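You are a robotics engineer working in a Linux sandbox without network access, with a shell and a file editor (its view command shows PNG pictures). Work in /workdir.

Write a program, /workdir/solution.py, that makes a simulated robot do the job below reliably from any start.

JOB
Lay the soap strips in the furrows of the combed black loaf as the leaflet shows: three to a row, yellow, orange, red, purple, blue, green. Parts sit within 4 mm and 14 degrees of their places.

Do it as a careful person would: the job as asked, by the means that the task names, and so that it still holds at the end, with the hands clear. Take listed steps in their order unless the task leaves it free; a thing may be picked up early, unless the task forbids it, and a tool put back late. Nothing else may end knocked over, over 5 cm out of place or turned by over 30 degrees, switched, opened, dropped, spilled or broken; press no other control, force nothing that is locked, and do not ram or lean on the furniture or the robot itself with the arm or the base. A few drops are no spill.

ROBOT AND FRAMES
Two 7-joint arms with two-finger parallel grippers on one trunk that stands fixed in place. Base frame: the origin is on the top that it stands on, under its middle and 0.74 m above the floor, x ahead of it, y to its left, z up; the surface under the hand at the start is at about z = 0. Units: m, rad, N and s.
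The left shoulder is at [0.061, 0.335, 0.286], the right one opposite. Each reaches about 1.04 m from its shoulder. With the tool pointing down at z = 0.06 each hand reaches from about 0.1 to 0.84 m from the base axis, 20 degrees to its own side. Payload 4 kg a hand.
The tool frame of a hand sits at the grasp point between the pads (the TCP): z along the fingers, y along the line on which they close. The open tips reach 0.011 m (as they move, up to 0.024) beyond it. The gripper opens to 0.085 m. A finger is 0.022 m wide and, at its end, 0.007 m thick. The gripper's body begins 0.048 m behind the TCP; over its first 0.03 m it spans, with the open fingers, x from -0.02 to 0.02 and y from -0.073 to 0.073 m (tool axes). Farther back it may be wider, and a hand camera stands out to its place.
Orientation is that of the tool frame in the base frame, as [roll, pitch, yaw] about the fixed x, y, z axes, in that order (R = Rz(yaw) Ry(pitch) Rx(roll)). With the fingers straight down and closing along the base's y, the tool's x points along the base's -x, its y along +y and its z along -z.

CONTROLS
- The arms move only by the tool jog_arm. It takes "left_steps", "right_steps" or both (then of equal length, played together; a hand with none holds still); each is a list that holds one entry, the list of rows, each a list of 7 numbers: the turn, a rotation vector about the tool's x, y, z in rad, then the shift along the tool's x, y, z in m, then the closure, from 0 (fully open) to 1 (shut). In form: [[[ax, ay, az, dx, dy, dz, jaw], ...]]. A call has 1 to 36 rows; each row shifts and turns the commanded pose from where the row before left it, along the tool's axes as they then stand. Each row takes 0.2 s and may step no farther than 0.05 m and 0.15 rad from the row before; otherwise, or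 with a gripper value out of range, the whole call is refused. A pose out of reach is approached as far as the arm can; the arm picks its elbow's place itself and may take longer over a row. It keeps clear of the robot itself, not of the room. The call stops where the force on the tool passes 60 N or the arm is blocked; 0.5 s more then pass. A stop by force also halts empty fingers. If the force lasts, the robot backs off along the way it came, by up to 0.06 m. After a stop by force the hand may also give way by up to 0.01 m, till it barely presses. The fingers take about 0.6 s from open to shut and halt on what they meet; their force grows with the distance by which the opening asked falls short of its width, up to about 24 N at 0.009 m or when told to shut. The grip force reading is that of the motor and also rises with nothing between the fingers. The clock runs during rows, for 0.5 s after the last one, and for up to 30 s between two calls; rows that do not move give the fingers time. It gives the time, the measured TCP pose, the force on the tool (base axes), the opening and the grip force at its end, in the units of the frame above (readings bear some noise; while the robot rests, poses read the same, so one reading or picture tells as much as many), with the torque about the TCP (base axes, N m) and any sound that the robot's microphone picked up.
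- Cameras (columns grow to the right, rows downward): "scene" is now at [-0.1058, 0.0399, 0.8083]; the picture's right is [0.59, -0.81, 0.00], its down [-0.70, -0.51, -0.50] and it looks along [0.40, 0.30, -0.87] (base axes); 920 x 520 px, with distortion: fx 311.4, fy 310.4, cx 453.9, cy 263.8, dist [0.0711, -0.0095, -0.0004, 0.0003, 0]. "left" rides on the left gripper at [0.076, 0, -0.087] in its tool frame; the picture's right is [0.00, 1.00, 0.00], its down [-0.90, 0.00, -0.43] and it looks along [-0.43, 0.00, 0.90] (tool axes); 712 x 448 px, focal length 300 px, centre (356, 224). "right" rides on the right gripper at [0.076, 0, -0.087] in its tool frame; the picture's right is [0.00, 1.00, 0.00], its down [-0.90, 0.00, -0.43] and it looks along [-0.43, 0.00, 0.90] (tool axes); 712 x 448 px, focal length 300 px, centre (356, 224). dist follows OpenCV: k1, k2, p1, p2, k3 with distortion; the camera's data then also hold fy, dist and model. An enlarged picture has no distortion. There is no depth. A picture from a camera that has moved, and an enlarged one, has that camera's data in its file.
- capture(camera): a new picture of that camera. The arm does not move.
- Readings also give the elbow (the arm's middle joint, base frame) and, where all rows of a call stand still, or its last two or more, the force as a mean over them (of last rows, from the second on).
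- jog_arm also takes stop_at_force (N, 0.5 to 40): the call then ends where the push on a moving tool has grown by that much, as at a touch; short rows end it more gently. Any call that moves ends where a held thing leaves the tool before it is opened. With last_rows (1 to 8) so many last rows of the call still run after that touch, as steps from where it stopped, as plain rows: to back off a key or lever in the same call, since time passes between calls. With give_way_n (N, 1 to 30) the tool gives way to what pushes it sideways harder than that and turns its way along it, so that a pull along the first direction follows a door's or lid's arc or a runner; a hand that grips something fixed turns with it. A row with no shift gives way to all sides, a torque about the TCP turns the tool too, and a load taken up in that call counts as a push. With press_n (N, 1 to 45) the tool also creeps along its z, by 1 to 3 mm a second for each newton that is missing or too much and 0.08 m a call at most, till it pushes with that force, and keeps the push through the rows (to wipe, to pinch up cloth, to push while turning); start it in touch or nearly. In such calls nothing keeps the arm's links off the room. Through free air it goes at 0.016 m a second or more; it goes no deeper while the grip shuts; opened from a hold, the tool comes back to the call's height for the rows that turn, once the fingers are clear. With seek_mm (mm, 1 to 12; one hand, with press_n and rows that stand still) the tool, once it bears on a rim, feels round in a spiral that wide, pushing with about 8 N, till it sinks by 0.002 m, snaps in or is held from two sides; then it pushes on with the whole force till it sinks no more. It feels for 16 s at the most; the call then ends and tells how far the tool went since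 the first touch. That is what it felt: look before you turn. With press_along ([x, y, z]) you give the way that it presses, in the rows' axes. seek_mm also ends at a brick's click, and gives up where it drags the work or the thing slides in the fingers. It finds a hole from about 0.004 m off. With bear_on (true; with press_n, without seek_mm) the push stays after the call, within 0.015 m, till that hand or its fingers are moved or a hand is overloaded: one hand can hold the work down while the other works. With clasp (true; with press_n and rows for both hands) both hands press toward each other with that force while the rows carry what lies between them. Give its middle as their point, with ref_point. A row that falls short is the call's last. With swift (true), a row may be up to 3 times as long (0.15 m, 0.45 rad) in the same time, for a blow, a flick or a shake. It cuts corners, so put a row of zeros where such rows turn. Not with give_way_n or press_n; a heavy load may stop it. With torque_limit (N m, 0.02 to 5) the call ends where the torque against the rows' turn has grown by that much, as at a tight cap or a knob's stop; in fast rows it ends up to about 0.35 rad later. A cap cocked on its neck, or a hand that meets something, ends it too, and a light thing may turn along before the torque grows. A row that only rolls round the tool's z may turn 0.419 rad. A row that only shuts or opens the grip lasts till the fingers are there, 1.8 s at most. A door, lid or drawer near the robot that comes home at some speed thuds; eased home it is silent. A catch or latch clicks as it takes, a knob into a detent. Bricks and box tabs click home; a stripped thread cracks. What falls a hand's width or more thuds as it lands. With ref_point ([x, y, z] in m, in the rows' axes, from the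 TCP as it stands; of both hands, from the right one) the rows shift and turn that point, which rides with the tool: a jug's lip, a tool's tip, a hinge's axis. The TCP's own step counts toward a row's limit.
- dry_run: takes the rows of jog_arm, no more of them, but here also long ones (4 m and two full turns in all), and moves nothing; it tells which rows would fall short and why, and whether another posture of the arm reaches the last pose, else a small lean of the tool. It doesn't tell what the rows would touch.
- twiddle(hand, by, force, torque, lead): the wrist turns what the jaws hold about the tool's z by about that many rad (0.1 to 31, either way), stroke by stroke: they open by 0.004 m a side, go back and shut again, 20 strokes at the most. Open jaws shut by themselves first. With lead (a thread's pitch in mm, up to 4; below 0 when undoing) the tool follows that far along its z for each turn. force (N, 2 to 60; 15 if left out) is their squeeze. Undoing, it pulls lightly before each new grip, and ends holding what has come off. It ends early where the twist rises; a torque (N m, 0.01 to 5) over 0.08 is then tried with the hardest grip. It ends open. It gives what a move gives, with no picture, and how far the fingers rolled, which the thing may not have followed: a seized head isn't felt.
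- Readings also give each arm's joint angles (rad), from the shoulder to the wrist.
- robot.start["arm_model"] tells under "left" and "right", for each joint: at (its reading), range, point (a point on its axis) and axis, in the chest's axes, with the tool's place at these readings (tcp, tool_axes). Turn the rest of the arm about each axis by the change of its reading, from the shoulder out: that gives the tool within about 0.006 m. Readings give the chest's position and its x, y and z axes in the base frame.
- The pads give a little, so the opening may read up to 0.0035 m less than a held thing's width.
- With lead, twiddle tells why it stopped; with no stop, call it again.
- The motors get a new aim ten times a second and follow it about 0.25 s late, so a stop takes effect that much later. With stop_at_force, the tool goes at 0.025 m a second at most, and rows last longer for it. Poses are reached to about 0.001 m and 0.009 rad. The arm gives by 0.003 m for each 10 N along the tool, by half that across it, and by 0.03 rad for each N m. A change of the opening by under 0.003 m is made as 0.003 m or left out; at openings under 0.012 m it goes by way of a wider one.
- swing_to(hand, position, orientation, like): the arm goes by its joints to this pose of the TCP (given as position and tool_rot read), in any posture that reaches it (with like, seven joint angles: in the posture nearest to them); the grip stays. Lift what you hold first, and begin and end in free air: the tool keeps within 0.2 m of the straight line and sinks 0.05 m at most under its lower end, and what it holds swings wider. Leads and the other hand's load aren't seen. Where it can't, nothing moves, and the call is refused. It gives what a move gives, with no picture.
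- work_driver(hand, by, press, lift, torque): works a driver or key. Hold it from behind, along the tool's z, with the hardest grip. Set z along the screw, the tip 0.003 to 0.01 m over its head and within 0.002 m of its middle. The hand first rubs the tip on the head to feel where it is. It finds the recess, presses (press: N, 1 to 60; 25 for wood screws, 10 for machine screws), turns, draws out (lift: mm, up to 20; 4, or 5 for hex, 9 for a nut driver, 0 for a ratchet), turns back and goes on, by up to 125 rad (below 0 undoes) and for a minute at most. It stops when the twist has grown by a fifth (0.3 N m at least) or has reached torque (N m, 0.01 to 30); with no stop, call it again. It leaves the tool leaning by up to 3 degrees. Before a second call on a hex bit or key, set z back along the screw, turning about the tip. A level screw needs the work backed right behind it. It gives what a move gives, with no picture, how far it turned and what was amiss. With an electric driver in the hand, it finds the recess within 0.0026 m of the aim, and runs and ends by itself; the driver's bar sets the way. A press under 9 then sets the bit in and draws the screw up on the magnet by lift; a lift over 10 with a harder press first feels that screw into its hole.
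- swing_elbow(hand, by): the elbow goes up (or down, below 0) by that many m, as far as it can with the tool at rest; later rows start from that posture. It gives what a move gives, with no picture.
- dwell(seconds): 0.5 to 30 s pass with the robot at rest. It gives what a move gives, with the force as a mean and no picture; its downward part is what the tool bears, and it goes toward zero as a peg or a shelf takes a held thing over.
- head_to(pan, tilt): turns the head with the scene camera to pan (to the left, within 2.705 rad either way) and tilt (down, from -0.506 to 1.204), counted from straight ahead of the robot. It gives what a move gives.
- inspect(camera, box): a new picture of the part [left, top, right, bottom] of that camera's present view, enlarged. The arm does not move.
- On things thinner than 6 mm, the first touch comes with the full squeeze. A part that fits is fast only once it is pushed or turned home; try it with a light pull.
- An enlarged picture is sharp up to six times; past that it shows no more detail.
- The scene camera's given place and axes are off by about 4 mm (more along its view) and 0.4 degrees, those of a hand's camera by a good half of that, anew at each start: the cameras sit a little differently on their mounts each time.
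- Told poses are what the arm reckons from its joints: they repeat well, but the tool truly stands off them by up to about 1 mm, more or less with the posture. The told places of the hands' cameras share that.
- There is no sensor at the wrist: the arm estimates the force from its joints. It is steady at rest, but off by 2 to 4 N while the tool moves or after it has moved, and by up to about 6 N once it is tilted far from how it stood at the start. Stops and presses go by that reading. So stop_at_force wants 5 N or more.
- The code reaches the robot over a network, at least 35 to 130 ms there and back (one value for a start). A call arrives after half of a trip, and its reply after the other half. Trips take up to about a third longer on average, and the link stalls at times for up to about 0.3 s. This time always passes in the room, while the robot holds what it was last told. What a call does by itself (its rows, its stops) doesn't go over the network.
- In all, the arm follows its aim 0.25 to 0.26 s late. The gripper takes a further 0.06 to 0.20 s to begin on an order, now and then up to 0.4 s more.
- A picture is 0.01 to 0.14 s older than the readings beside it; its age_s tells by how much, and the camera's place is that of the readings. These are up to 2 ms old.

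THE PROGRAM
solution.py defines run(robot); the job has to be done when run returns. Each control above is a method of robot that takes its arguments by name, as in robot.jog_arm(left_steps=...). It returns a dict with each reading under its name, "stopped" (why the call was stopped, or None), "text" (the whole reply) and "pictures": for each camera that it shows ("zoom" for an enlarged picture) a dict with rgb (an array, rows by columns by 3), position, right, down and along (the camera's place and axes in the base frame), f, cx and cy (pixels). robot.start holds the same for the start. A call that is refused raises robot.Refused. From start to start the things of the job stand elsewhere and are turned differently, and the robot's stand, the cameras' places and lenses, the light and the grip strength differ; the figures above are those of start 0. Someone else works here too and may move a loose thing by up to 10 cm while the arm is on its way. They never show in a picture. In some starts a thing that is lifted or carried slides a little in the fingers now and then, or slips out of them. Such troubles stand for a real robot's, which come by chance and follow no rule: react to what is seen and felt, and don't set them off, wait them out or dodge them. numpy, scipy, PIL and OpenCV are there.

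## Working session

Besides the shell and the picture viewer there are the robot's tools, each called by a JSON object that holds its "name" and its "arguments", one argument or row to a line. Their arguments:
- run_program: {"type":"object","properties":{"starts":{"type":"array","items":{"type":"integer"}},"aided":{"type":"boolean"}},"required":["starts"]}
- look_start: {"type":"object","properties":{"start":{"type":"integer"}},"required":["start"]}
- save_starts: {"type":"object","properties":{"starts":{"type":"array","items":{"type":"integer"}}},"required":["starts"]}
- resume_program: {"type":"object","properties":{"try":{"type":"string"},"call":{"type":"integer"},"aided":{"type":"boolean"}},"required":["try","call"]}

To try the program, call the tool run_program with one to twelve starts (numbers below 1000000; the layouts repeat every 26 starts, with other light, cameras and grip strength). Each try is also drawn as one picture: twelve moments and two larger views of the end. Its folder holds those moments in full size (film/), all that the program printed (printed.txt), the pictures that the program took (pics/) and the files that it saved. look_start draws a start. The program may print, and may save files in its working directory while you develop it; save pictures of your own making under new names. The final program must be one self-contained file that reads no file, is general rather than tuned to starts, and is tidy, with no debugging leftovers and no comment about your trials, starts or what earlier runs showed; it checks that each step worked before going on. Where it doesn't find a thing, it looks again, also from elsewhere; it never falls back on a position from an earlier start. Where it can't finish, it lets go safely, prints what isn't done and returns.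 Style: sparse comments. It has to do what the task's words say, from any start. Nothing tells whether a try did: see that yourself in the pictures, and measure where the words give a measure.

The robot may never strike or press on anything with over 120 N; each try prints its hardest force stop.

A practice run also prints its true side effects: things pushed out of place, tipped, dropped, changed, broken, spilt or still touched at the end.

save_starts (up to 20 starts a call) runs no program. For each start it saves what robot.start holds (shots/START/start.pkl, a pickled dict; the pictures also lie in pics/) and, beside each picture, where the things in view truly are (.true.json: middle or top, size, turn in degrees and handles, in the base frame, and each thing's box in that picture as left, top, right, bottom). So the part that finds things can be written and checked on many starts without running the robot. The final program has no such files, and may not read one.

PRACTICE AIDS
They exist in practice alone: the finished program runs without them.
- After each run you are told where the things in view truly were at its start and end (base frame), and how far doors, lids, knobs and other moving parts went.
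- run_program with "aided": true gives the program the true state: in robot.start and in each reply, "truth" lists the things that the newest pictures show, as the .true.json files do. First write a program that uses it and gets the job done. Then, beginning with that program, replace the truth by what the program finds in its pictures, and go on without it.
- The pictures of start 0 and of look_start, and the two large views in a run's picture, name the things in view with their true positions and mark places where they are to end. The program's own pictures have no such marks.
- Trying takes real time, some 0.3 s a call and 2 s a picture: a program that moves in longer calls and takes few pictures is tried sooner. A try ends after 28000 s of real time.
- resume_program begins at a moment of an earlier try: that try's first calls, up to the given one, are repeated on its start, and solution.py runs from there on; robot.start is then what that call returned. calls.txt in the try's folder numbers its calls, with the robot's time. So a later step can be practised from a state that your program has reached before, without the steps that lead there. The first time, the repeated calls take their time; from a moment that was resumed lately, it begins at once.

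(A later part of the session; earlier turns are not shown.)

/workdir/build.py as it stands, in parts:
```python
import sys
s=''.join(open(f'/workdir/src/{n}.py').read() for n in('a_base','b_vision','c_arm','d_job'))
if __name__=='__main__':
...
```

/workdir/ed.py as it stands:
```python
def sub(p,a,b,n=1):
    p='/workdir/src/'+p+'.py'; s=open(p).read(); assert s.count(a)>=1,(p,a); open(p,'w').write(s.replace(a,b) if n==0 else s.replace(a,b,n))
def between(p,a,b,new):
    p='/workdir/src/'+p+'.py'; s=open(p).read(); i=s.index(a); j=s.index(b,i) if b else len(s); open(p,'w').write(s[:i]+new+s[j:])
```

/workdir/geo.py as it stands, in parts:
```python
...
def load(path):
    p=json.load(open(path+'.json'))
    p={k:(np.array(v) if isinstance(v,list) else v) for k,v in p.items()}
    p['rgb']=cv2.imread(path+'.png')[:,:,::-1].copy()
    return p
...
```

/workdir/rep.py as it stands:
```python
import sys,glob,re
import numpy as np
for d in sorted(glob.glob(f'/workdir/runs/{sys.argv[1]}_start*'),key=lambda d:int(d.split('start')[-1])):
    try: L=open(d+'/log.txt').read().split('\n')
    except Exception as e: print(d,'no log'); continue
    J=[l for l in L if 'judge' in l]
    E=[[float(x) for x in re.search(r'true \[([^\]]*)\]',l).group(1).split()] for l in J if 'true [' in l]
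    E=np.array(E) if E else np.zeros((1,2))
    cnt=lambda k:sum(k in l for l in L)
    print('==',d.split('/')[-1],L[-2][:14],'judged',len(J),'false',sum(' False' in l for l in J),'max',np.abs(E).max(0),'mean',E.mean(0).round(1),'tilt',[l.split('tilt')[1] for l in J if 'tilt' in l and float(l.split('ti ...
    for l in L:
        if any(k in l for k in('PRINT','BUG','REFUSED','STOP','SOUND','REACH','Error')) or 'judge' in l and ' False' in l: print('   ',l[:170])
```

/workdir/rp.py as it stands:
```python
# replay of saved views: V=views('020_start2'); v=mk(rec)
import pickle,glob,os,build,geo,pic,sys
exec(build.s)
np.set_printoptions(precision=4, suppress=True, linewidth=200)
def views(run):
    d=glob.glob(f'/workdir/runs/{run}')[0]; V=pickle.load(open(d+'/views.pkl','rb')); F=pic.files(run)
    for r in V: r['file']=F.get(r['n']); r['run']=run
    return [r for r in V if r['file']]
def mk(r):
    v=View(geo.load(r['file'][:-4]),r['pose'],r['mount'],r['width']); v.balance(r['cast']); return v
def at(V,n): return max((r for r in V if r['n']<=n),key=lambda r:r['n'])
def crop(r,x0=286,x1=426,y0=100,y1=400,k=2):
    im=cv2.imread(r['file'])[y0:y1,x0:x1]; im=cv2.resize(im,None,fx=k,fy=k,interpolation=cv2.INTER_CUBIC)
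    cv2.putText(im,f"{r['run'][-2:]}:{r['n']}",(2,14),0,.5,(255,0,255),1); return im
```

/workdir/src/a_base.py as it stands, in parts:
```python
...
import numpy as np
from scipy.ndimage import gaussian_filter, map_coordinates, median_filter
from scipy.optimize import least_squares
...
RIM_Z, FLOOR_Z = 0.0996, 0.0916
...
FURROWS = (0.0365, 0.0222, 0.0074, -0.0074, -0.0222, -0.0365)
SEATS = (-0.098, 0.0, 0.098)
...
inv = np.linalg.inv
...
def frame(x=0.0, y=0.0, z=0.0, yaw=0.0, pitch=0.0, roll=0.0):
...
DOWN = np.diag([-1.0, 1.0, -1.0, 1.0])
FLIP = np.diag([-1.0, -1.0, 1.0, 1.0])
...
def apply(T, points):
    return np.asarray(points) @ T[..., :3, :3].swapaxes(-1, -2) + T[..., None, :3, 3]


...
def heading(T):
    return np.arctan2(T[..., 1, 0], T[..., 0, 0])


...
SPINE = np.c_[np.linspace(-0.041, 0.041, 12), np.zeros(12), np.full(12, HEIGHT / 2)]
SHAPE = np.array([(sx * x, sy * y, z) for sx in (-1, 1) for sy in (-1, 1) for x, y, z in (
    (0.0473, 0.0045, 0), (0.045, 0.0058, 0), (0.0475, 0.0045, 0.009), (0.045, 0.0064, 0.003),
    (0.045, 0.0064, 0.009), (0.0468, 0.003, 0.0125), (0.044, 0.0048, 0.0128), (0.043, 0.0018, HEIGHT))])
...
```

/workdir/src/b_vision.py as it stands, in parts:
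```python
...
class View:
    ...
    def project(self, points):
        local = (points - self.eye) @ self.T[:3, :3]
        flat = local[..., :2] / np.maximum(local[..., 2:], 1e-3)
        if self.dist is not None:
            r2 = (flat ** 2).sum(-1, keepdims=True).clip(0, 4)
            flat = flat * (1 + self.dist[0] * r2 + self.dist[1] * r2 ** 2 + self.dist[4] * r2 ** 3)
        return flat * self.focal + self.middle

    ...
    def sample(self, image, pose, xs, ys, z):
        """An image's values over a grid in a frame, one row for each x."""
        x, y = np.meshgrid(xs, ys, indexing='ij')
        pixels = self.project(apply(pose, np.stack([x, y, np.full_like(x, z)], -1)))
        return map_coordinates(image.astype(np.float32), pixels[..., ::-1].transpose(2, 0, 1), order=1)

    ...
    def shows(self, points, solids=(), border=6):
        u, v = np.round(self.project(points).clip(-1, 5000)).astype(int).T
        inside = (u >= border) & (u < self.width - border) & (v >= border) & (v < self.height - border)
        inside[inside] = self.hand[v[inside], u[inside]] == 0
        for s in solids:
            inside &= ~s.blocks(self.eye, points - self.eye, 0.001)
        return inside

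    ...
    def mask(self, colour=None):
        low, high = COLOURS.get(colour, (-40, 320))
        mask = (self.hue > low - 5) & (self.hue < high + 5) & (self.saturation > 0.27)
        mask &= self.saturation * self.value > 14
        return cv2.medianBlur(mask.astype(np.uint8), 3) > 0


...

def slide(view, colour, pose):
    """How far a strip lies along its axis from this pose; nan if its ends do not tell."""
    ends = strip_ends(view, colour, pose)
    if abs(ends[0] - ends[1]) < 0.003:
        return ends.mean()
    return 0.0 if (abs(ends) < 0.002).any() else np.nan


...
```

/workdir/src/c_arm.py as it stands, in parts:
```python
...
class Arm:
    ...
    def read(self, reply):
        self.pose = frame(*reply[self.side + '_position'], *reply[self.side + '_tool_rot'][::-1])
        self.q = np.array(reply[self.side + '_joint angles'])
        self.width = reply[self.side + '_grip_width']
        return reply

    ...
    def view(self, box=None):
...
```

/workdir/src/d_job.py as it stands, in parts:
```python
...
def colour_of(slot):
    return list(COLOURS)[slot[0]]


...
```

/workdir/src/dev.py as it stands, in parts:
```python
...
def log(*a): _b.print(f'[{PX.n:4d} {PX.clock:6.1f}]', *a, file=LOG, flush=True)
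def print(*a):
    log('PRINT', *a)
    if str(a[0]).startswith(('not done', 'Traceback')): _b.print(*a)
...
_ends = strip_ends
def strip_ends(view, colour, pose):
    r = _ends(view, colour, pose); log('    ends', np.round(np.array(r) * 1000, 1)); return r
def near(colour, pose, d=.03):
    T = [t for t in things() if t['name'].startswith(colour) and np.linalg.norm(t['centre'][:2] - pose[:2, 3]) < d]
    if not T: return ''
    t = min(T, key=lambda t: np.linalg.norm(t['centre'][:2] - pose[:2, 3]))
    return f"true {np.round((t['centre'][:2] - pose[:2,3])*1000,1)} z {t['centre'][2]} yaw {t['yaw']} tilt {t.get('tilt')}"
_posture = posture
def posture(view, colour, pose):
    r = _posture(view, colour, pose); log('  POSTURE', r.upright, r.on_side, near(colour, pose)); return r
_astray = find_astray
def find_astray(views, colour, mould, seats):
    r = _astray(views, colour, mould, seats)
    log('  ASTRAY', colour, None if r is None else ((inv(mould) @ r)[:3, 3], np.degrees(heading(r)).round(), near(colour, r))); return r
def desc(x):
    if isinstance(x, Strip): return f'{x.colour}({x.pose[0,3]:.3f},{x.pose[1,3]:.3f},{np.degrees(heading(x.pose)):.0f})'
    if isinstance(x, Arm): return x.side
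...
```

```bash
cd /workdir && python rep.py 025
```

```text
== 025_start0 [ 568  786.0]  judged 18 false 0 max [1.7 4. ] mean [1.  0.1] tilt [] {'pick': 28, 'set_down': 10, 'drag': 2, 'look_at': 1, 'shove': 2, 'tidy_loaf': 1, 'calibrate': 1, 'forget': 1}
    [  73  113.8]   -> REFUSED
== 025_start1 [ 491  655.6]  judged 18 false 0 max [1.  1.7] mean [ 0.2 -0.3] tilt [] {'pick': 26, 'set_down': 5, 'look_at': 2, 'tidy_loaf': 1, 'calibrate': 2, 'forget': 1}
    [  60   83.2] PRINT the fingers found no yellow strip between them
    [ 186  231.0]   -> REFUSED
== 025_start2 [ 547  810.5]  judged 18 false 0 max [1.6 1.7] mean [-0.1 -0.2] tilt [] {'pick': 27, 'set_down': 5, 'drag': 6, 'look_at': 2, 'shove': 2, 'tidy_loaf': 1, 'calibrate': 2, 'forget': 1}
    [ 131  219.2]    STOP stopped in row 9 (left hand): the force on the tool passed its limit at 60 N (the readings are from after the stop); the commanded pose is now the m
    [ 131  219.2] PRINT left arm stopped in row 9 (left hand): the force on the tool passed its limit at 60 N (the readings are from after the stop); the commanded pose is no
== 025_start3 [ 614  888.6]  judged 18 false 0 max [1.1 2.9] mean [-0.4 -0.3] tilt [] {'pick': 33, 'set_down': 13, 'drag': 2, 'look_at': 1, 'shove': 2, 'tidy_loaf': 1, 'calibrate': 1, 'forget': 1}
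    [ 180  281.4]   -> REFUSED
    [ 267  408.9] PRINT the fingers found no red strip between them
== 025_start4 [ 682  893.1]  judged 18 false 0 max [1.2 1.3] mean [ 0.1 -0.2] tilt [] {'pick': 45, 'set_down': 11, 'drag': 3, 'look_at': 1, 'shove': 2, 'tidy_loaf': 1, 'calibrate': 1, 'forget': 6}
    [  38   85.9]    REACH ['right hand out of reach, approached as far as the arm can: row 3 (row 3: the arm would meet the other arm; short by 0.016 m and 0.0 rad)']
    [  39   86.9] PRINT right arm fell short
    [  43   91.7]    REACH ['right hand out of reach, approached as far as the arm can: row 2 (row 2: joint 4 at its end (1 is at the shoulder); short by 0.013 m and 0.0 rad)
    [  44   92.6] PRINT right arm fell short
    [  48   97.1]    REACH ['right hand out of reach, approached as far as the arm can: row 1 (row 1: joint 4 at its end (1 is at the shoulder); short by 0.011 m and 0.0 rad)
    [  49   98.0] PRINT right arm fell short
    [  53  102.7]    REACH ['right hand out of reach, approached as far as the arm can: row 1 (row 1: joint 4 at its end (1 is at the shoulder); short by 0.013 m and 0.0 rad)
    [  54  103.7] PRINT right arm fell short
    [  58  107.9]    REACH ['right hand out of reach, approached as far as the arm can: row 1 (row 1: joint 4 at its end (1 is at the shoulder); short by 0.017 m and 0.0 rad)
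    [  59  108.8] PRINT right arm fell short
    [  63  113.2]    REACH ['right hand out of reach, approached as far as the arm can: row 1 (row 1: joint 4 at its end (1 is at the shoulder); short by 0.011 m and 0.0 rad)
    [  64  114.1] PRINT right arm fell short
    [  68  118.4]    REACH ['right hand out of reach, approached as far as the arm can: row 1 (row 1: joint 4 at its end (1 is at the shoulder); short by 0.018 m and 0.0 rad)
    [  69  119.4] PRINT right arm fell short
    [  73  123.7]    REACH ['right hand out of reach, approached as far as the arm can: row 1 (row 1: joint 4 at its end (1 is at the shoulder); short by 0.018 m and 0.0 rad)
    [  74  124.6] PRINT right arm fell short
    [  78  128.8]    REACH ['right hand out of reach, approached as far as the arm can: row 1 (row 1: joint 4 at its end (1 is at the shoulder); short by 0.015 m and 0.0 rad)
    [  79  129.7] PRINT right arm fell short
    [  83  134.1]    REACH ['right hand out of reach, approached as far as the arm can: row 1 (row 1: joint 4 at its end (1 is at the shoulder); short by 0.01 m and 0.0 rad)'
    [  84  135.1] PRINT right arm fell short
    [  96  139.9]    REACH ['right hand out of reach, approached as far as the arm can: row 1 (row 1: joint 4 at its end (1 is at the shoulder); short by 0.018 m and 0.0 rad)
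    [  97  140.8] PRINT right arm fell short
    [ 109  145.7]    REACH ['right hand out of reach, approached as far as the arm can: row 1 (row 1: joint 4 at its end (1 is at the shoulder); short by 0.015 m and 0.0 rad)
    [ 110  146.6] PRINT right arm fell short
    [ 122  151.3]    REACH ['right hand out of reach, approached as far as the arm can: row 1 (row 1: joint 4 at its end (1 is at the shoulder); short by 0.013 m and 0.0 rad)
    [ 123  152.2] PRINT right arm fell short
    [ 135  157.0]    REACH ['right hand out of reach, approached as far as the arm can: row 1 (row 1: joint 4 at its end (1 is at the shoulder); short by 0.008 m and 0.0 rad)
    [ 136  157.9] PRINT right arm fell short
    [ 148  162.8]    REACH ['right hand out of reach, approached as far as the arm can: row 1 (row 1: joint 4 at its end (1 is at the shoulder); short by 0.016 m and 0.0 rad)
    [ 149  163.8] PRINT right arm fell short
== 025_start5 [ 537  757.3]  judged 18 false 0 max [1.6 1.7] mean [0.3 0. ] tilt [] {'pick': 29, 'set_down': 10, 'tidy_loaf': 1, 'calibrate': 1, 'forget': 1}
    [  66   86.3] PRINT the fingers found no yellow strip between them
== 025_start6 [ 490  663.9]  judged 18 false 0 max [1.5 1.9] mean [0.9 0.1] tilt [] {'pick': 24, 'set_down': 5, 'drag': 4, 'look_at': 2, 'tidy_loaf': 1, 'calibrate': 2, 'forget': 1}
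    [ 154  232.3]   -> REFUSED
    [ 343  476.8] PRINT the fingers found no blue strip between them
== 025_start7 [ 510  737.1]  judged 18 false 0 max [1.  2.8] mean [-0.  -0.7] tilt [] {'pick': 27, 'set_down': 8, 'drag': 3, 'look_at': 1, 'shove': 2, 'tidy_loaf': 1, 'calibrate': 1, 'forget': 1}
    [  32   47.3] PRINT the fingers found no purple strip between them
== 025_start8 [ 980 1233.7]  judged 17 false 0 max [1.3 2.3] mean [ 0.8 -0.3] tilt [] {'pick': 92, 'set_down': 2, 'drag': 75, 'look_at': 77, 'shove': 2, 'tidy_loaf': 2, 'calibrate': 2, 'forget': 13}
    [  26   33.0] PRINT a green strip lies out of reach
    [  33   39.6] PRINT a green strip lies out of reach
    [  40   46.2] PRINT a green strip lies out of reach
    [  47   53.6] PRINT a green strip lies out of reach
    [ 331  447.5] PRINT a purple strip lies out of reach
    [ 340  468.6] PRINT a purple strip lies out of reach
    [ 349  491.4] PRINT a purple strip lies out of reach
    [ 358  516.1] PRINT a purple strip lies out of reach
    [ 367  538.9] PRINT a purple strip lies out of reach
    [ 376  562.5] PRINT a purple strip lies out of reach
    [ 385  585.7] PRINT a purple strip lies out of reach
    [ 530  800.3] PRINT a green strip lies out of reach
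    [ 537  806.7] PRINT a green strip lies out of reach
    [ 544  813.1] PRINT a green strip lies out of reach
    [ 554  823.8] PRINT a green strip lies out of reach
    [ 561  830.2] PRINT a green strip lies out of reach
    [ 568  836.5] PRINT a green strip lies out of reach
    [ 575  843.1] PRINT a green strip lies out of reach
    [ 582  849.2] PRINT a green strip lies out of reach
    [ 589  855.0] PRINT a green strip lies out of reach
    [ 595  859.2] PRINT a green strip lies out of reach
    [ 605  869.2] PRINT a green strip lies out of reach
    [ 612  875.4] PRINT a green strip lies out of reach
    [ 619  881.8] PRINT a green strip lies out of reach
    [ 626  888.4] PRINT a green strip lies out of reach
    [ 633  894.7] PRINT a green strip lies out of reach
    [ 640  900.8] PRINT a green strip lies out of reach
    [ 647  907.3] PRINT a green strip lies out of reach
    [ 657  918.1] PRINT a green strip lies out of reach
    [ 664  924.3] PRINT a green strip lies out of reach
    [ 671  930.6] PRINT a green strip lies out of reach
    [ 678  937.0] PRINT a green strip lies out of reach
    [ 685  943.1] PRINT a green strip lies out of reach
    [ 692  949.3] PRINT a green strip lies out of reach
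    [ 699  955.5] PRINT a green strip lies out of reach
    [ 709  965.2] PRINT a green strip lies out of reach
    [ 716  971.8] PRINT a green strip lies out of reach
    [ 723  978.5] PRINT a green strip lies out of reach
    [ 730  985.1] PRINT a green strip lies out of reach
    [ 737  991.7] PRINT a green strip lies out of reach
    [ 744  998.0] PRINT a green strip lies out of reach
    [ 757 1009.0] PRINT a green strip lies out of reach
    [ 766 1017.2] PRINT a green strip lies out of reach
    [ 773 1024.0] PRINT a green strip lies out of reach
    [ 780 1030.5] PRINT a green strip lies out of reach
    [ 786 1035.0] PRINT a green strip lies out of reach
    [ 793 1041.3] PRINT a green strip lies out of reach
    [ 800 1047.7] PRINT a green strip lies out of reach
    [ 806 1052.3] PRINT a green strip lies out of reach
    [ 815 1061.5] PRINT a green strip lies out of reach
    [ 822 1067.7] PRINT a green strip lies out of reach
    [ 829 1074.1] PRINT a green strip lies out of reach
    [ 836 1080.5] PRINT a green strip lies out of reach
    [ 842 1085.0] PRINT a green strip lies out of reach
    [ 849 1091.5] PRINT a green strip lies out of reach
    [ 856 1097.6] PRINT a green strip lies out of reach
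    [ 866 1109.4] PRINT a green strip lies out of reach
    [ 873 1115.8] PRINT a green strip lies out of reach
    [ 880 1122.4] PRINT a green strip lies out of reach
    [ 887 1128.8] PRINT a green strip lies out of reach
    [ 894 1135.1] PRINT a green strip lies out of reach
    [ 901 1141.9] PRINT a green strip lies out of reach
    [ 907 1146.3] PRINT a green strip lies out of reach
    [ 917 1160.0] PRINT a green strip lies out of reach
    [ 924 1169.3] PRINT a green strip lies out of reach
    [ 931 1176.8] PRINT a green strip lies out of reach
    [ 937 1183.2] PRINT a green strip lies out of reach
    [ 944 1191.9] PRINT a green strip lies out of reach
    [ 951 1198.5] PRINT a green strip lies out of reach
    [ 958 1204.8] PRINT a green strip lies out of reach
    [ 968 1218.1] PRINT a green strip lies out of reach
    [ 980 1233.7] PRINT not done: green strip 3 is not in its furrow
```

```bash
cd /workdir && for s in 0 2 3 4 7 8; do echo == $s; grep -B3 -A3 "shove" runs/025_start$s/log.txt | cut -c1-130 | grep -v "^--"; done; echo; sed -n '/\[ 11[0-9] /,/\[ 14[0-9] /p' runs/025_start2/log.txt | cut -c1-260 | head -30
```

```text
== 0
[ 327  463.3]     ends [0.2 0.8]
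[ 329  465.4]     ends [1.6 nan]
[ 335  471.1]     ends [9.2 nan]
[ 335  471.1] shove left ndarray ndarray
[ 342  482.1]     ends [-5. nan]
[ 342  482.1] shove left ndarray ndarray
[ 349  492.4]     ends [-1.4  nan]
[ 349  492.4]   judge (2, 2) True true [ 1. -4.] z 0.099 yaw 90.0 tilt 0
[ 349  492.4] pick purple(0.054,0.660,99)
== 2
[ 330  512.9]     ends [-0.2  0.2]
[ 332  515.1]     ends [ 1. nan]
[ 338  521.4]     ends [9.4 nan]
[ 338  521.4] shove right ndarray ndarray
[ 345  532.3]     ends [-5.4  nan]
[ 345  532.3] shove right ndarray ndarray
[ 352  542.8]     ends [-0.2  nan]
[ 352  542.8]   judge (2, 2) True true [-0.4 -1.7] z 0.099 yaw -90.0 tilt 0
[ 352  542.8] pick purple(0.123,-0.044,108)
== 3
[ 335  508.4]     ends [-0.   0.6]
[ 337  510.5]     ends [1.  0.6]
[ 342  515.9]     ends [ nan -6.8]
[ 342  515.9] shove left ndarray ndarray
[ 349  526.9]     ends [nan 4.6]
[ 349  526.9] shove left ndarray ndarray
[ 356  537.3]     ends [ 4.2 -6. ]
[ 356  537.3]   judge (2, 2) True true [-0.9 -2.9] z 0.099 yaw -90.0 tilt 0
[ 356  537.3] pick purple(0.237,0.194,164)
== 4
[ 414  552.7]     ends [-0.4  0.2]
[ 416  554.7]     ends [0.8 nan]
[ 422  560.5]     ends [9.2 nan]
[ 422  560.5] shove left ndarray ndarray
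[ 429  571.1]     ends [-5.2  nan]
[ 429  571.1] shove left ndarray ndarray
[ 436  581.0]     ends [-0.6  nan]
[ 436  581.0]   judge (2, 2) True true [ 1.2 -1.3] z 0.099 yaw 90.0 tilt 0
[ 436  581.0] pick purple(0.325,0.549,31)
== 7
[ 280  429.0]     ends [-0.4  0.8]
[ 282  431.2]     ends [ 1. nan]
[ 287  436.1]     ends [9.2 nan]
[ 287  436.1] shove left ndarray ndarray
[ 294  447.3]     ends [-4.8  nan]
[ 294  447.3] shove left ndarray ndarray
[ 301  457.9]     ends [0.2 nan]
[ 301  457.9]   judge (2, 2) True true [-0.3 -2.8] z 0.099 yaw 90.0 tilt 0
[ 301  457.9] pick purple(0.454,0.755,-180)
== 8
[ 265  341.8]     ends [0.2 6.2]
[ 267  343.8]     ends [1.4 nan]
[ 270  346.6]     ends [8.4 nan]
[ 270  346.6] shove left ndarray ndarray
[ 277  357.0]     ends [-3.4  nan]
[ 277  357.0] shove left ndarray ndarray
[ 284  367.5]     ends [-1.2  nan]
[ 284  367.5]   judge (2, 2) True true [ 1.3 -2.3] z 0.099 yaw -90.0 tilt 0
[ 284  367.5] pick purple(0.239,0.074,13)

[ 110  178.0]     ends [-1.6 -2.4]
[ 111  179.8]   -> <right direct=True gap=21 w=0.0127 at=0.000 p=0 r=0> held [-0.002   0.0003] q [ 0.674  0.532 -0.585  1.939  0.401  0.785 -0.435]
[ 111  179.8] lay <right direct=True gap=21 w=0.0127 at=0.000 p=0 r=0> (0, 1)
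[ 114  181.9]     ends [ 0.4 -0.8]
[ 116  184.3]     ends [1.4 nan]
[ 119  187.4]     ends [ 1. nan]
[ 119  187.4]   judge (0, 1) True true [ 0.5 -1.3] z 0.099 yaw -90.0 tilt 0
[ 119  187.4] pick yellow(0.371,0.298,172)
[ 119  187.4] drag yellow(0.371,0.298,172)
[ 119  187.4] look_at yellow(0.371,0.298,172) right
[ 122  192.6]   -> None 
[ 122  192.6] pick yellow(0.372,0.296,168)
[ 122  192.6] drag yellow(0.372,0.296,168)
[ 122  192.6] park right
[ 131  219.2]    STOP stopped in row 9 (left hand): the force on the tool passed its limit at 60 N (the readings are from after the stop); the commanded pose is now the measured one
[ 131  219.2]   drag TROUBLE left arm stopped in row 9 (left hand): the force on the tool passed its limit at 60 N (the readings are from after the stop); the commanded pose is now the measured one
[ 131  219.2]   pick TROUBLE left arm stopped in row 9 (left hand): the force on the tool passed its limit at 60 N (the readings are from after the stop); the commanded pose is now the measured one
[ 131  219.2] PRINT left arm stopped in row 9 (left hand): the force on the tool passed its limit at 60 N (the readings are from after the stop); the commanded pose is now the measured one
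[ 131  219.2] recover
[ 135  223.8] pick yellow(0.372,0.296,168)
[ 135  223.8] park left
[ 137  229.8] drag yellow(0.372,0.296,168)
[ 145  247.9]   -> None 
```

```bash
cd /workdir && cat > t.py <<'E'
from rp import *
ims=[]
for run,ns in (('025_start0',(329,335)),('025_start3',(342,)),('025_start8',(270,))):
    V=views(run)
    for n in ns:
        r=at(V,n); im=crop(r,256,456,60,380,2); v=mk(r)
        m=(v.mask('red')[60:380,256:456]*255).astype(np.uint8)
        ims.append(im)
cv2.imwrite('v/a.png',np.hstack(ims))
E
python t.py
```

```text
(no output)
```

View /workdir/v/a.png

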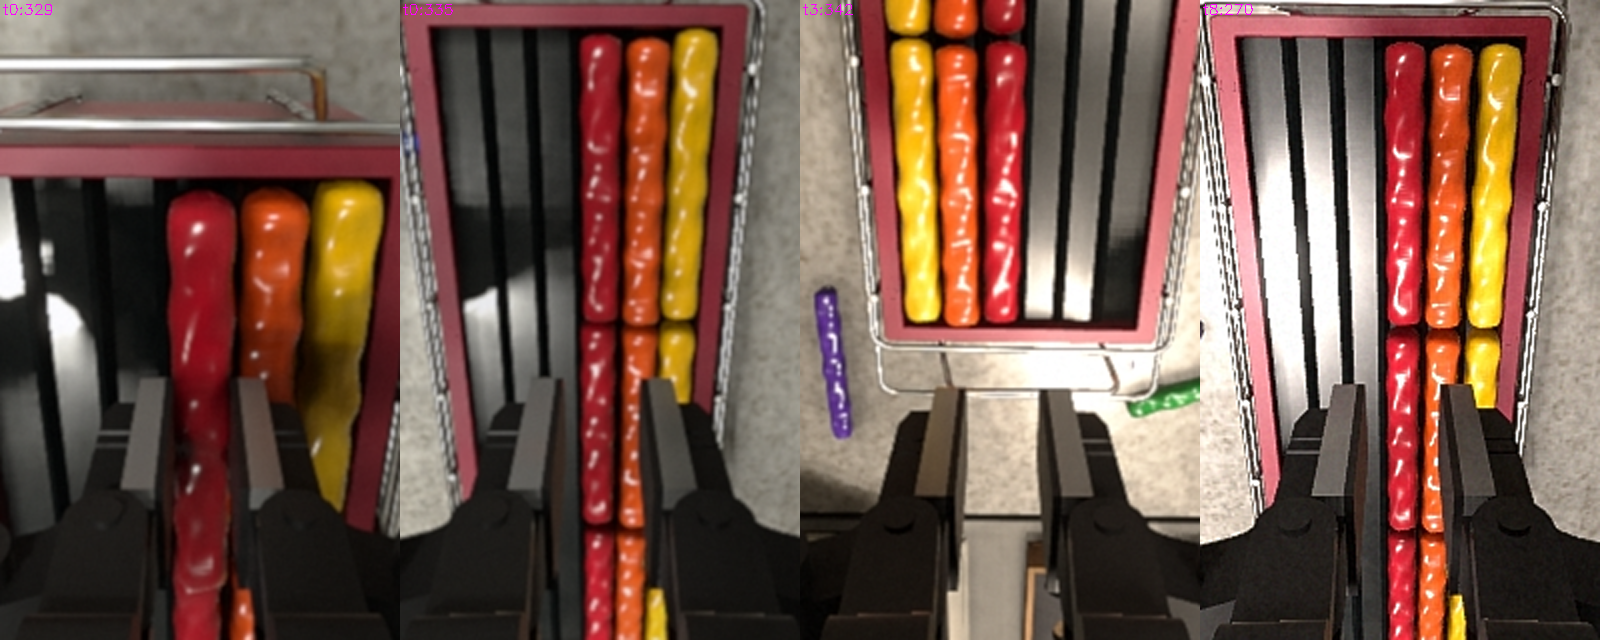

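```bash
cd /workdir && cat > mkseat.py <<'E'
from rp import *
import re,sys
out=[]
for d in sorted(glob.glob(f'runs/{sys.argv[1]}_start*')):
    run=d.split('/')[-1]; V=views(run); L=open(d+'/log.txt').read().split('\n')
    slot=None
    for i,l in enumerate(L):
        m=re.match(r'\[\s*(\d+).*\] lay .*\((\d), (\d)\)',l)
        if m: slot=(int(m[2]),int(m[3])); k=0
        if 'judge' in l or 'REFUSED' in l: slot=None
        if slot and 'ends' in l:
            n=int(l[1:5]); r=dict(at(V,n)); r['slot']=slot; r['kind']=('gate','goal','seat')[min(k,2)]; k+=1
            if r['kind']=='seat':
                P=r['mould']@frame(FURROWS[slot[0]],SEATS[slot[1]],FLOOR_Z,np.pi/2)
                P=P if P[:3,0]@r['pose'][:3,0]>0 else P@FLIP
            else: P=r['pose']@r['held']
            r['strip']=P; r['colour']=colour_of(slot)
            T=[t for t in r['truth'] if t['name'].startswith(r['colour']) and np.linalg.norm(t['centre'][:2]-P[:2,3])<.03]
            r['true']=None if not T else float((np.array(T[0]['centre'][:2])-P[:2,3])@P[:2,0])
            r.pop('truth'); r.pop('strips'); out.append(r)
pickle.dump(out,open(f'seat{sys.argv[1]}.pkl','wb')); print(len(out))
E
python mkseat.py 025; cat > t.py <<'E'
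from rp import *
from scipy.ndimage import maximum_filter1d
R=pickle.load(open('seat025.pkl','rb'))
def ends2(view,colour,pose,rel=.5,pc=75,shrink=.0007):
    mask, pixels = view.mask(colour), view.project(apply(pose, SHAPE))
    chroma=mask*view.saturation*view.value
    axis = np.diff(view.project(apply(pose, SPINE[[0, -1]])), axis=0)[0]
    steps, offsets = np.arange(-0.018, 0.02, 0.0002), []
    for sign in (1, -1):
        x, _, z = SHAPE[np.argmax(sign * pixels @ axis)]
        band = view.sample(chroma, pose, x + sign * (steps - shrink), np.linspace(-0.0055, 0.0055, 15), z)
        p=np.percentile(band,pc,axis=1)
        inside = p > np.maximum(rel*maximum_filter1d(p,21,origin=10),4)
        offsets.append(sign * min(steps[:-1][inside[:-1] & ~inside[1:]], key=abs, default=np.nan))
    return np.array(offsets)
E_={}
fs={'old':strip_ends,'.5/75':ends2,'.6/85':lambda *a:ends2(*a,.6,85),'.4/75':lambda *a:ends2(*a,.4,75),'.65/75':lambda *a:ends2(*a,.65,75),'.65/92':lambda *a:ends2(*a,.65,92)}
for r in R:
    if r['true'] is None: continue
    v=mk(r)
    for k,f in fs.items(): E_.setdefault((r['kind'],k),[]).append((f(v,r['colour'],r['strip'])-r['true'])*1000)
for k in sorted(E_):
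    e=np.array(E_[k]); print(k,len(e),'nan',np.isnan(e).sum(0),'med',np.nanmedian(e,0).round(1),'bad>2.5',(abs(e)>2.5).sum(0),'sd',np.nanstd(np.where(abs(e)<2.5,e,np.nan),0).round(2))
E
python t.py
```

```text
503
('gate', '.4/75') 149 nan [0 0] med [-0.2  0.9] bad>2.5 [0 3] sd [0.61 0.72]
('gate', '.5/75') 149 nan [0 0] med [-0.5  1. ] bad>2.5 [0 3] sd [0.66 0.73]
('gate', '.6/85') 149 nan [0 0] med [-0.8  1.1] bad>2.5 [0 5] sd [0.69 0.69]
('gate', '.65/75') 149 nan [0 0] med [-1.1  1.3] bad>2.5 [1 6] sd [0.69 0.75]
('gate', '.65/92') 149 nan [0 0] med [-1.   1.1] bad>2.5 [1 6] sd [0.71 0.68]
('gate', 'old') 149 nan [0 0] med [0.5 0.5] bad>2.5 [0 4] sd [0.61 0.77]
('goal', '.4/75') 152 nan [ 0 59] med [0.3 0.7] bad>2.5 [0 0] sd [0.59 0.74]
('goal', '.5/75') 152 nan [ 0 59] med [-0.1  0.9] bad>2.5 [0 0] sd [0.63 0.7 ]
('goal', '.6/85') 152 nan [ 0 58] med [-0.6  1. ] bad>2.5 [0 0] sd [0.71 0.67]
('goal', '.65/75') 152 nan [ 0 55] med [-0.9  1.2] bad>2.5 [1 0] sd [0.69 0.65]
('goal', '.65/92') 152 nan [ 0 56] med [-0.9  1. ] bad>2.5 [1 0] sd [0.72 0.65]
('goal', 'old') 152 nan [ 6 59] med [1.4 0.2] bad>2.5 [3 1] sd [0.63 0.85]
('seat', '.4/75') 157 nan [ 3 51] med [ 0.9 -0.1] bad>2.5 [0 7] sd [0.54 0.8 ]
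('seat', '.5/75') 157 nan [ 2 30] med [0.7 0. ] bad>2.5 [0 1] sd [0.56 0.79]
('seat', '.6/85') 157 nan [ 1 18] med [0.5 0.2] bad>2.5 [0 1] sd [0.6  0.74]
('seat', '.65/75') 157 nan [ 1 11] med [0.4 0.4] bad>2.5 [0 3] sd [0.6  0.74]
('seat', '.65/92') 157 nan [ 1 13] med [0.4 0.4] bad>2.5 [0 1] sd [0.63 0.71]
('seat', 'old') 157 nan [19 63] med [ 1.6 -0.6] bad>2.5 [18 10] sd [0.49 0.74]
```

```bash
cd /workdir && python - <<'E'
from ed import *
between('b_vision','def strip_ends','def slide','''def strip_ends(view, colour, pose):
    """How far a strip's two ends stand off along its axis, the +x end first; nan where none shows."""
    chroma, pixels = view.mask(colour) * view.saturation * view.value, view.project(apply(pose, SHAPE))
    axis = np.diff(view.project(apply(pose, SPINE[[0, -1]])), axis=0)[0]
    steps, offsets = np.arange(-0.018, 0.02, 0.0002), []
    for sign in (1, -1):
        x, _, z = SHAPE[np.argmax(sign * pixels @ axis)]
        # the colour fades a millimetre short of the rounded end
        band = view.sample(chroma, pose, x + sign * (steps - 0.001), np.linspace(-0.0055, 0.0055, 15), z)
        profile = np.percentile(band, 80, axis=1)
        inside = profile > np.maximum(0.55 * maximum_filter1d(profile, 21, origin=10), 4)
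        offsets.append(sign * min(steps[:-1][inside[:-1] & ~inside[1:]], key=abs, default=np.nan))
    return np.array(offsets)


''')
sub('a_base','map_coordinates, median_filter','map_coordinates, maximum_filter1d, median_filter')
E
sed -n 124,146p runs/025_start2/calls.txt | cut -c1-220; sed -n '/\[ 135 /,/\[ 19[0-9] /p' runs/025_start2/log.txt | cut -c1-160 | head -30; ls runs/025_start2
```

```text
124 203.9 s jog_arm
125 205.5 s jog_arm
126 205.6 s dry_run
127 210.7 s jog_arm
128 210.8 s capture
129 212.3 s jog_arm
130 216.7 s jog_arm
131 219.2 s jog_arm
132 220.3 s dwell
133 221.8 s jog_arm
134 223.8 s jog_arm
135 223.9 s capture
136 224.6 s dry_run
137 229.8 s jog_arm
138 231.6 s dry_run
139 236.7 s jog_arm
140 236.8 s capture
141 238.3 s jog_arm
142 242.7 s jog_arm
143 245.6 s jog_arm
144 247.9 s jog_arm
145 248.1 s capture
146 248.7 s dry_run
[ 135  223.8] pick yellow(0.372,0.296,168)
[ 135  223.8] park left
[ 137  229.8] drag yellow(0.372,0.296,168)
[ 145  247.9]   -> None 
[ 145  247.9] pick yellow(0.362,0.314,168)
[ 145  247.9] park left
[ 151  265.2]   -> None 
[ 151  265.2] pick yellow(0.364,0.295,167)
[ 159  278.5]   -> <right direct=False gap=11 w=0.0133 at=0.042 p=-24 r=-8> held [0.0254 0.    ] q [ 1.276  0.96  -0.318  1.103  0.777  1.124 -1.99 ]
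[ 159  278.5] set_down right
[ 166  288.6] pick yellow(0.236,0.019,117)
[ 173  295.7]     ends [-0.  -0.2]
[ 174  297.7]   -> <right direct=True gap=25 w=0.0127 at=0.000 p=0 r=0> held [-0.0001  0.0004] q [ 0.84   0.482 -0.363  1.953  0.248  0.747 -2.443]
[ 174  297.7] lay <right direct=True gap=25 w=0.0127 at=0.000 p=0 r=0> (0, 2)
[ 177  299.6]     ends [0.8 0.4]
[ 179  302.0]     ends [ 1.4 -0.4]
[ 184  307.3]     ends [ 1.8 -0.6]
[ 184  307.3]   judge (0, 2) True true [ 0.8 -1.3] z 0.099 yaw -90.0 tilt 0
[ 184  307.3] pick orange(0.124,0.070,61)
[ 191  317.9]     ends [-0.6 -2. ]
calls.txt
film
film.png
log.txt
pics
printed.txt
solution.py
views.pkl
```

```bash
cd /workdir && cat > t.py <<'E'
from rp import *
V=views('025_start2')
ims=[]
for n in (122,128,135,140,145):
    r=at(V,n); P=inv(r['mould'])@r['pose']
    print(n,r['n'],r['side'],P[:3,3],'yaw',np.degrees(heading(P@DOWN)).round(),'zaxis',P[:3,2],[ (t['centre'],t['yaw']) for t in r['truth'] if t['name'].startswith('yellow') and t['centre'][2]<.05 ], [(c,p[:2,3]) for c,p in r['strips'] if c=='yellow'])
    ims.append(cv2.imread(r['file']))
cv2.imwrite('v/a.png',np.vstack([np.hstack(ims[1:3]),np.hstack(ims[3:5])]))
E
python t.py; grep -n "yellow" runs/025_start2/log.txt | cut -c1-140| head -20
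```

```text
122 122 right [-0.1214  0.1622  0.1129] yaw -90.0 zaxis [-0.0027 -0.0008 -1.    ] [([0.371, 0.296, 0.007], -13.0)] [('yellow', array([0.3711, 0.2983]))]
128 128 left [-0.0189  0.2167  0.1655] yaw 90.0 zaxis [ 0.0049 -0.1199 -0.9928] [([0.371, 0.296, 0.007], -13.0)] [('yellow', array([0.3722, 0.2962]))]
135 135 left [-0.0252  0.2404  0.1163] yaw 90.0 zaxis [ 0.0047 -0.1291 -0.9916] [([0.365, 0.294, 0.007], -13.0)] [('yellow', array([0.3722, 0.2962]))]
140 140 left [-0.0182  0.2161  0.1655] yaw 90.0 zaxis [ 0.0045 -0.1204 -0.9927] [([0.365, 0.294, 0.007], -13.0)] [('yellow', array([0.3722, 0.2962]))]
145 145 left [-0.0276  0.2343  0.1662] yaw 90.0 zaxis [ 0.0064 -0.1248 -0.9922] [([0.363, 0.294, 0.007], -12.0)] [('yellow', array([0.3622, 0.3136]))]
5:[  26   33.6]   known 18 seen 0.64 True orange(0.264,0.247,161) blue(0.449,-0.201,20) red(0.441,-0.257,7) red(0.258,0.183,6) green(0.213,0
6:[  26   33.6] drag yellow(0.381,0.309,168)
7:[  26   33.6] look_at yellow(0.381,0.309,168) left
8:[  29   41.0] drag yellow(0.381,0.309,168)
9:[  38   63.9] forget yellow(0.361,0.309,168)
10:[  38   63.9] drag yellow(0.446,0.298,167)
11:[  47   84.0] pick yellow(0.237,0.053,8)
19:[  66  109.1] pick yellow(0.191,0.386,25)
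25:[ 103  167.8] pick yellow(0.241,0.019,60)
33:[ 119  187.4] pick yellow(0.371,0.298,172)
34:[ 119  187.4] drag yellow(0.371,0.298,172)
35:[ 119  187.4] look_at yellow(0.371,0.298,172) right
37:[ 122  192.6] pick yellow(0.372,0.296,168)
38:[ 122  192.6] drag yellow(0.372,0.296,168)
45:[ 135  223.8] pick yellow(0.372,0.296,168)
47:[ 137  229.8] drag yellow(0.372,0.296,168)
49:[ 145  247.9] pick yellow(0.362,0.314,168)
52:[ 151  265.2] pick yellow(0.364,0.295,167)
55:[ 166  288.6] pick yellow(0.236,0.019,117)
```

View /workdir/v/a.png

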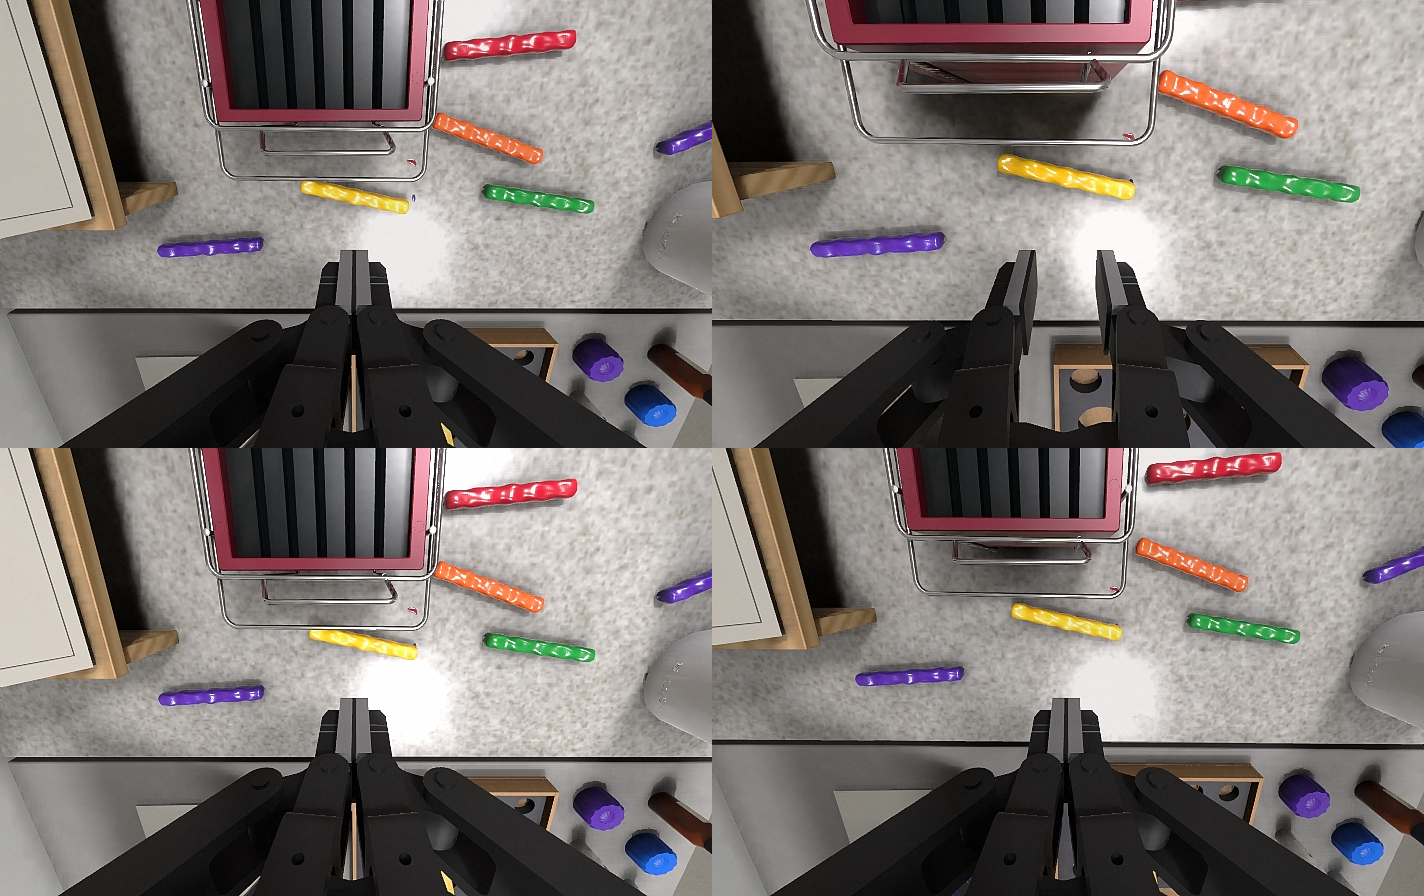

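```bash
cd /workdir && sed -n 1,60p runs/025_start4/log.txt | cut -c1-200 | grep -v "TROUBLE\|PRINT"; sed -n '/\[ 14[0-9] /,/\[ 2[0-9][0-9] /p' runs/025_start4/log.txt | cut -c1-200 | head -40
```

```text
[   0    0.0] calibrate left
[   0    0.0] park right
[  20   23.1]   mould [0.3889 0.281 ] 0.2 mount [ 0.0008 -0.0003  0.0016 -0.0063  0.0016  0.001 ] cast [1.0909 1.0154 0.894 ] views 6
[  20   23.1] drag blue(0.234,0.391,2)
[  20   23.1] look_at blue(0.234,0.391,2) right
[  23   35.2] drag blue(0.235,0.390,2)
[  23   35.2] park left
[  25   46.1] pick red(0.231,0.351,8)
[  29   58.6]   -> None 
[  29   58.6] drag blue(0.235,0.390,2)
[  37   83.4] pick yellow(0.300,0.005,66)
[  37   83.4] park right
[  38   85.9]    REACH ['right hand out of reach, approached as far as the arm can: row 3 (row 3: the arm would meet the other arm; short by 0.016 m and 0.0 rad)']
[  39   86.9] recover
[  42   89.1] pick yellow(0.300,0.005,66)
[  42   89.1] park right
[  43   91.7]    REACH ['right hand out of reach, approached as far as the arm can: row 2 (row 2: joint 4 at its end (1 is at the shoulder); short by 0.013 m and 0.0 rad)']
[  44   92.6] recover
[  47   94.8] pick yellow(0.300,0.005,66)
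[  47   94.8] park right
[  48   97.1]    REACH ['right hand out of reach, approached as far as the arm can: row 1 (row 1: joint 4 at its end (1 is at the shoulder); short by 0.011 m and 0.0 rad)']
[  49   98.0] recover
[  52  100.2] pick yellow(0.300,0.005,66)
[  52  100.2] park right
[  53  102.7]    REACH ['right hand out of reach, approached as far as the arm can: row 1 (row 1: joint 4 at its end (1 is at the shoulder); short by 0.013 m and 0.0 rad)']
[  54  103.7] recover
[  57  105.7] pick yellow(0.300,0.005,66)
[  57  105.7] park right
[  58  107.9]    REACH ['right hand out of reach, approached as far as the arm can: row 1 (row 1: joint 4 at its end (1 is at the shoulder); short by 0.017 m and 0.0 rad)']
[  59  108.8] recover
[  62  110.8] pick yellow(0.300,0.005,66)
[  62  110.8] park right
[  63  113.2]    REACH ['right hand out of reach, approached as far as the arm can: row 1 (row 1: joint 4 at its end (1 is at the shoulder); short by 0.011 m and 0.0 rad)']
[  64  114.1] recover
[  67  116.3] pick yellow(0.300,0.005,66)
[  67  116.3] park right
[  68  118.4]    REACH ['right hand out of reach, approached as far as the arm can: row 1 (row 1: joint 4 at its end (1 is at the shoulder); short by 0.018 m and 0.0 rad)']
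[  69  119.4] recover
[  72  121.5] pick yellow(0.300,0.005,66)
[ 140  160.2]    dry: right hand would fall short: row 1, 2, 3, 4 (row 1: the arm would meet the other arm; short by 0.025 m and 0.0 rad; another posture of the arm reaches the last pose)
[ 141  160.2]    dry: right hand would fall short: row 1, 2, 3, 4, 5, 6 (row 1: the arm would meet the other arm; short by 0.031 m and 0.0 rad; another posture of the arm reaches the last pose)
[ 142  160.2]    dry: right hand would fall short: row 1, 2, 3, 4 (row 1: the arm would meet the other arm; short by 0.025 m and 0.0 rad; another posture of the arm reaches the last pose)
[ 143  160.2]    dry: right hand would fall short: row 1, 2, 3, 4, 5, 6 (row 1: the arm would meet the other arm; short by 0.031 m and 0.0 rad; another posture of the arm reaches the last pose)
[ 144  160.2]    dry: right hand would fall short: row 1, 2, 3, 4 (row 1: the arm would meet the other arm; short by 0.025 m and 0.0 rad; another posture of the arm reaches the last pose)
[ 145  160.2]    dry: right hand would fall short: row 1, 2, 3, 4, 5, 6 (row 1: the arm would meet the other arm; short by 0.031 m and 0.0 rad; another posture of the arm reaches the last pose)
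[ 146  160.2]    dry: right hand would fall short: row 1, 2, 3, 4 (row 1: the arm would meet the other arm; short by 0.025 m and 0.0 rad; another posture of the arm reaches the last pose)
[ 147  160.2]    dry: right hand would fall short: row 1, 2, 3, 4, 5, 6 (row 1: the arm would meet the other arm; short by 0.031 m and 0.0 rad; another posture of the arm reaches the last pose)
[ 148  162.8]    REACH ['right hand out of reach, approached as far as the arm can: row 1 (row 1: joint 4 at its end (1 is at the shoulder); short by 0.016 m and 0.0 rad)']
[ 149  163.8]   park TROUBLE right arm fell short
[ 149  163.8]   pick TROUBLE right arm fell short
[ 149  163.8] PRINT right arm fell short
[ 149  163.8] recover
[ 152  166.0] pick yellow(0.300,0.005,66)
[ 152  166.0] park right
[ 162  188.5]     ends [-0.  -0.6]
[ 163  190.1]   -> <left direct=True gap=30 w=0.0129 at=0.000 p=0 r=0> held [-0.0003 -0.0009] q [ 0.578  0.527 -0.501  1.915  0.349  0.785  0.698]
[ 163  190.1] lay <left direct=True gap=30 w=0.0129 at=0.000 p=0 r=0> (0, 0)
[ 166  192.9]     ends [0.6 0. ]
[ 168  195.1]     ends [ 0.8 -1.2]
[ 174  201.1]     ends [ 1.8 -0.6]
[ 174  201.1]   judge (0, 0) True true [ 1.1 -0.1] z 0.099 yaw -91.0 tilt 0
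[ 174  201.1] pick yellow(0.204,0.560,177)
[ 182  214.1]   -> <left direct=False gap=10 w=0.0133 at=0.023 p=0 r=5> held [0.023 0.   ] q [-1.     0.283  0.188  2.272 -0.134  0.682  1.351]
[ 182  214.1] set_down left
[ 189  222.2] pick yellow(0.448,0.551,120)
[ 196  228.1]     ends [-0.2 -1.2]
[ 197  229.7]   -> <left direct=True gap=29 w=0.0129 at=0.000 p=0 r=0> held [-0.0007 -0.0008] q [-0.571  0.546 -0.072  1.782  0.051  0.817  1.522]
[ 197  229.7] lay <left direct=True gap=29 w=0.0129 at=0.000 p=0 r=0> (0, 1)
[ 200  233.1]     ends [0.6 0. ]
```

```bash
cd /workdir && sed -n 1,12p runs/025_start8/log.txt | cut -c1-620; sed -n '/\[ 32[0-9] /,/\[ 41[0-9] /p' runs/025_start8/log.txt | cut -c1-150 | grep -v "TROUBLE\|PRINT\|park\|recover\|ends" | head -40; tail -8 runs/025_start8/log.txt | cut -c1-200
```

```text
[   0    0.0] calibrate left
[   0    0.0] park right
[  20   22.7]   mould [0.3886 0.0807] 0.24 mount [-0.0019 -0.0001  0.0016 -0.0013  0.0046 -0.0001] cast [1.0734 1.0021 0.9235] views 6
[  20   22.7] survey
[  23   29.1] forget blue(0.225,-0.166,60)
[  23   29.1]   known 18 seen 0.44 True green(0.518,0.157,90) yellow(0.359,0.378,167) green(0.222,0.259,2) blue(0.221,0.208,12) blue(0.392,-0.255,2) red(0.239,0.140,1) purple(0.175,0.387,13) yellow(0.303,0.319,161) orange(0.480,-0.148,101) green(0.409,-0.167,110) orange(0.219,-0.079,177) orange(0.148,0.018,69) purple(0.238,0.074,13) purple(0.092,0.163,129) red(0.260,0.012,168) red(0.148,-0.267,15) blue(0.209,-0.140,19) yellow(0.087,-0.161,78)
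[  23   29.1] drag green(0.518,0.157,90)
[  23   29.1] look_at green(0.518,0.157,90) left
[  26   33.0]   drag TROUBLE a green strip lies out of reach
[  26   33.0] PRINT a green strip lies out of reach
[  26   33.0] recover
[  30   37.3] drag green(0.518,0.157,90)
[ 322  417.2]   judge (3, 1) True true [1.1 0.1] z 0.099 yaw 90.0 tilt 0
[ 322  417.2] pick purple(0.177,0.387,14)
[ 322  417.2] drag purple(0.177,0.387,14)
[ 322  417.2] look_at purple(0.177,0.387,14) right
[ 325  424.3]   -> None 
[ 325  424.3] pick purple(0.177,0.388,13)
[ 325  424.3] drag purple(0.177,0.388,13)
[ 325  424.3] look_at purple(0.177,0.388,13) left
[ 335  451.8] pick purple(0.175,0.388,13)
[ 337  455.3] drag purple(0.175,0.388,13)
[ 337  455.3] look_at purple(0.175,0.388,13) left
[ 344  472.8] pick purple(0.175,0.387,13)
[ 346  476.0] drag purple(0.175,0.387,13)
[ 346  476.0] look_at purple(0.175,0.387,13) left
[ 353  495.7] pick purple(0.177,0.388,13)
[ 355  501.1] drag purple(0.177,0.388,13)
[ 355  501.1] look_at purple(0.177,0.388,13) left
[ 362  520.4] pick purple(0.175,0.388,13)
[ 364  524.2] drag purple(0.175,0.388,13)
[ 364  524.2] look_at purple(0.175,0.388,13) left
[ 371  543.2] pick purple(0.176,0.388,13)
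[ 373  547.5] drag purple(0.176,0.388,13)
[ 373  547.5] look_at purple(0.176,0.388,13) left
[ 380  566.8] pick purple(0.176,0.388,13)
[ 382  571.4] drag purple(0.176,0.388,13)
[ 382  571.4] look_at purple(0.176,0.388,13) left
[ 389  589.9] forget purple(0.175,0.387,13)
[ 389  589.9] survey
[ 392  596.0]   known 8 seen 0.72 True green(0.518,0.157,90) green(0.222,0.260,1) blue(0.222,0.209,12) blue(0.389,-0.238,1) green(0.410,-0.167,110) bl
[ 392  596.0] pick purple(0.176,0.388,13)
[ 394  600.7] drag purple(0.176,0.388,13)
[ 394  600.7] look_at purple(0.176,0.388,13) right
[ 399  617.0]   -> None 
[ 399  617.0] pick purple(0.177,0.388,14)
[ 407  631.2]   -> <right direct=False gap=6 w=0.0132 at=-0.011 p=-12 r=8> held [ 0.0173 -0.    ] q [ 1.3    1.201  0.101  0.433 -0.351  1.499 -1.018]
[ 407  631.2] set_down right
[ 414  638.4] pick purple(0.268,0.319,1)
[ 968 1218.1]   drag TROUBLE a green strip lies out of reach
[ 968 1218.1]   pick TROUBLE a green strip lies out of reach
[ 968 1218.1] PRINT a green strip lies out of reach
[ 968 1218.1] recover
[ 972 1222.6] tidy_loaf
[ 978 1228.3] park left
[ 980 1233.7] PRINT not done: green strip 3 is not in its furrow
[ 980 1233.7] END {'dry_run': 160, 'jog_arm': 480, 'capture': 269, 'dwell': 71} cpu 189
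```

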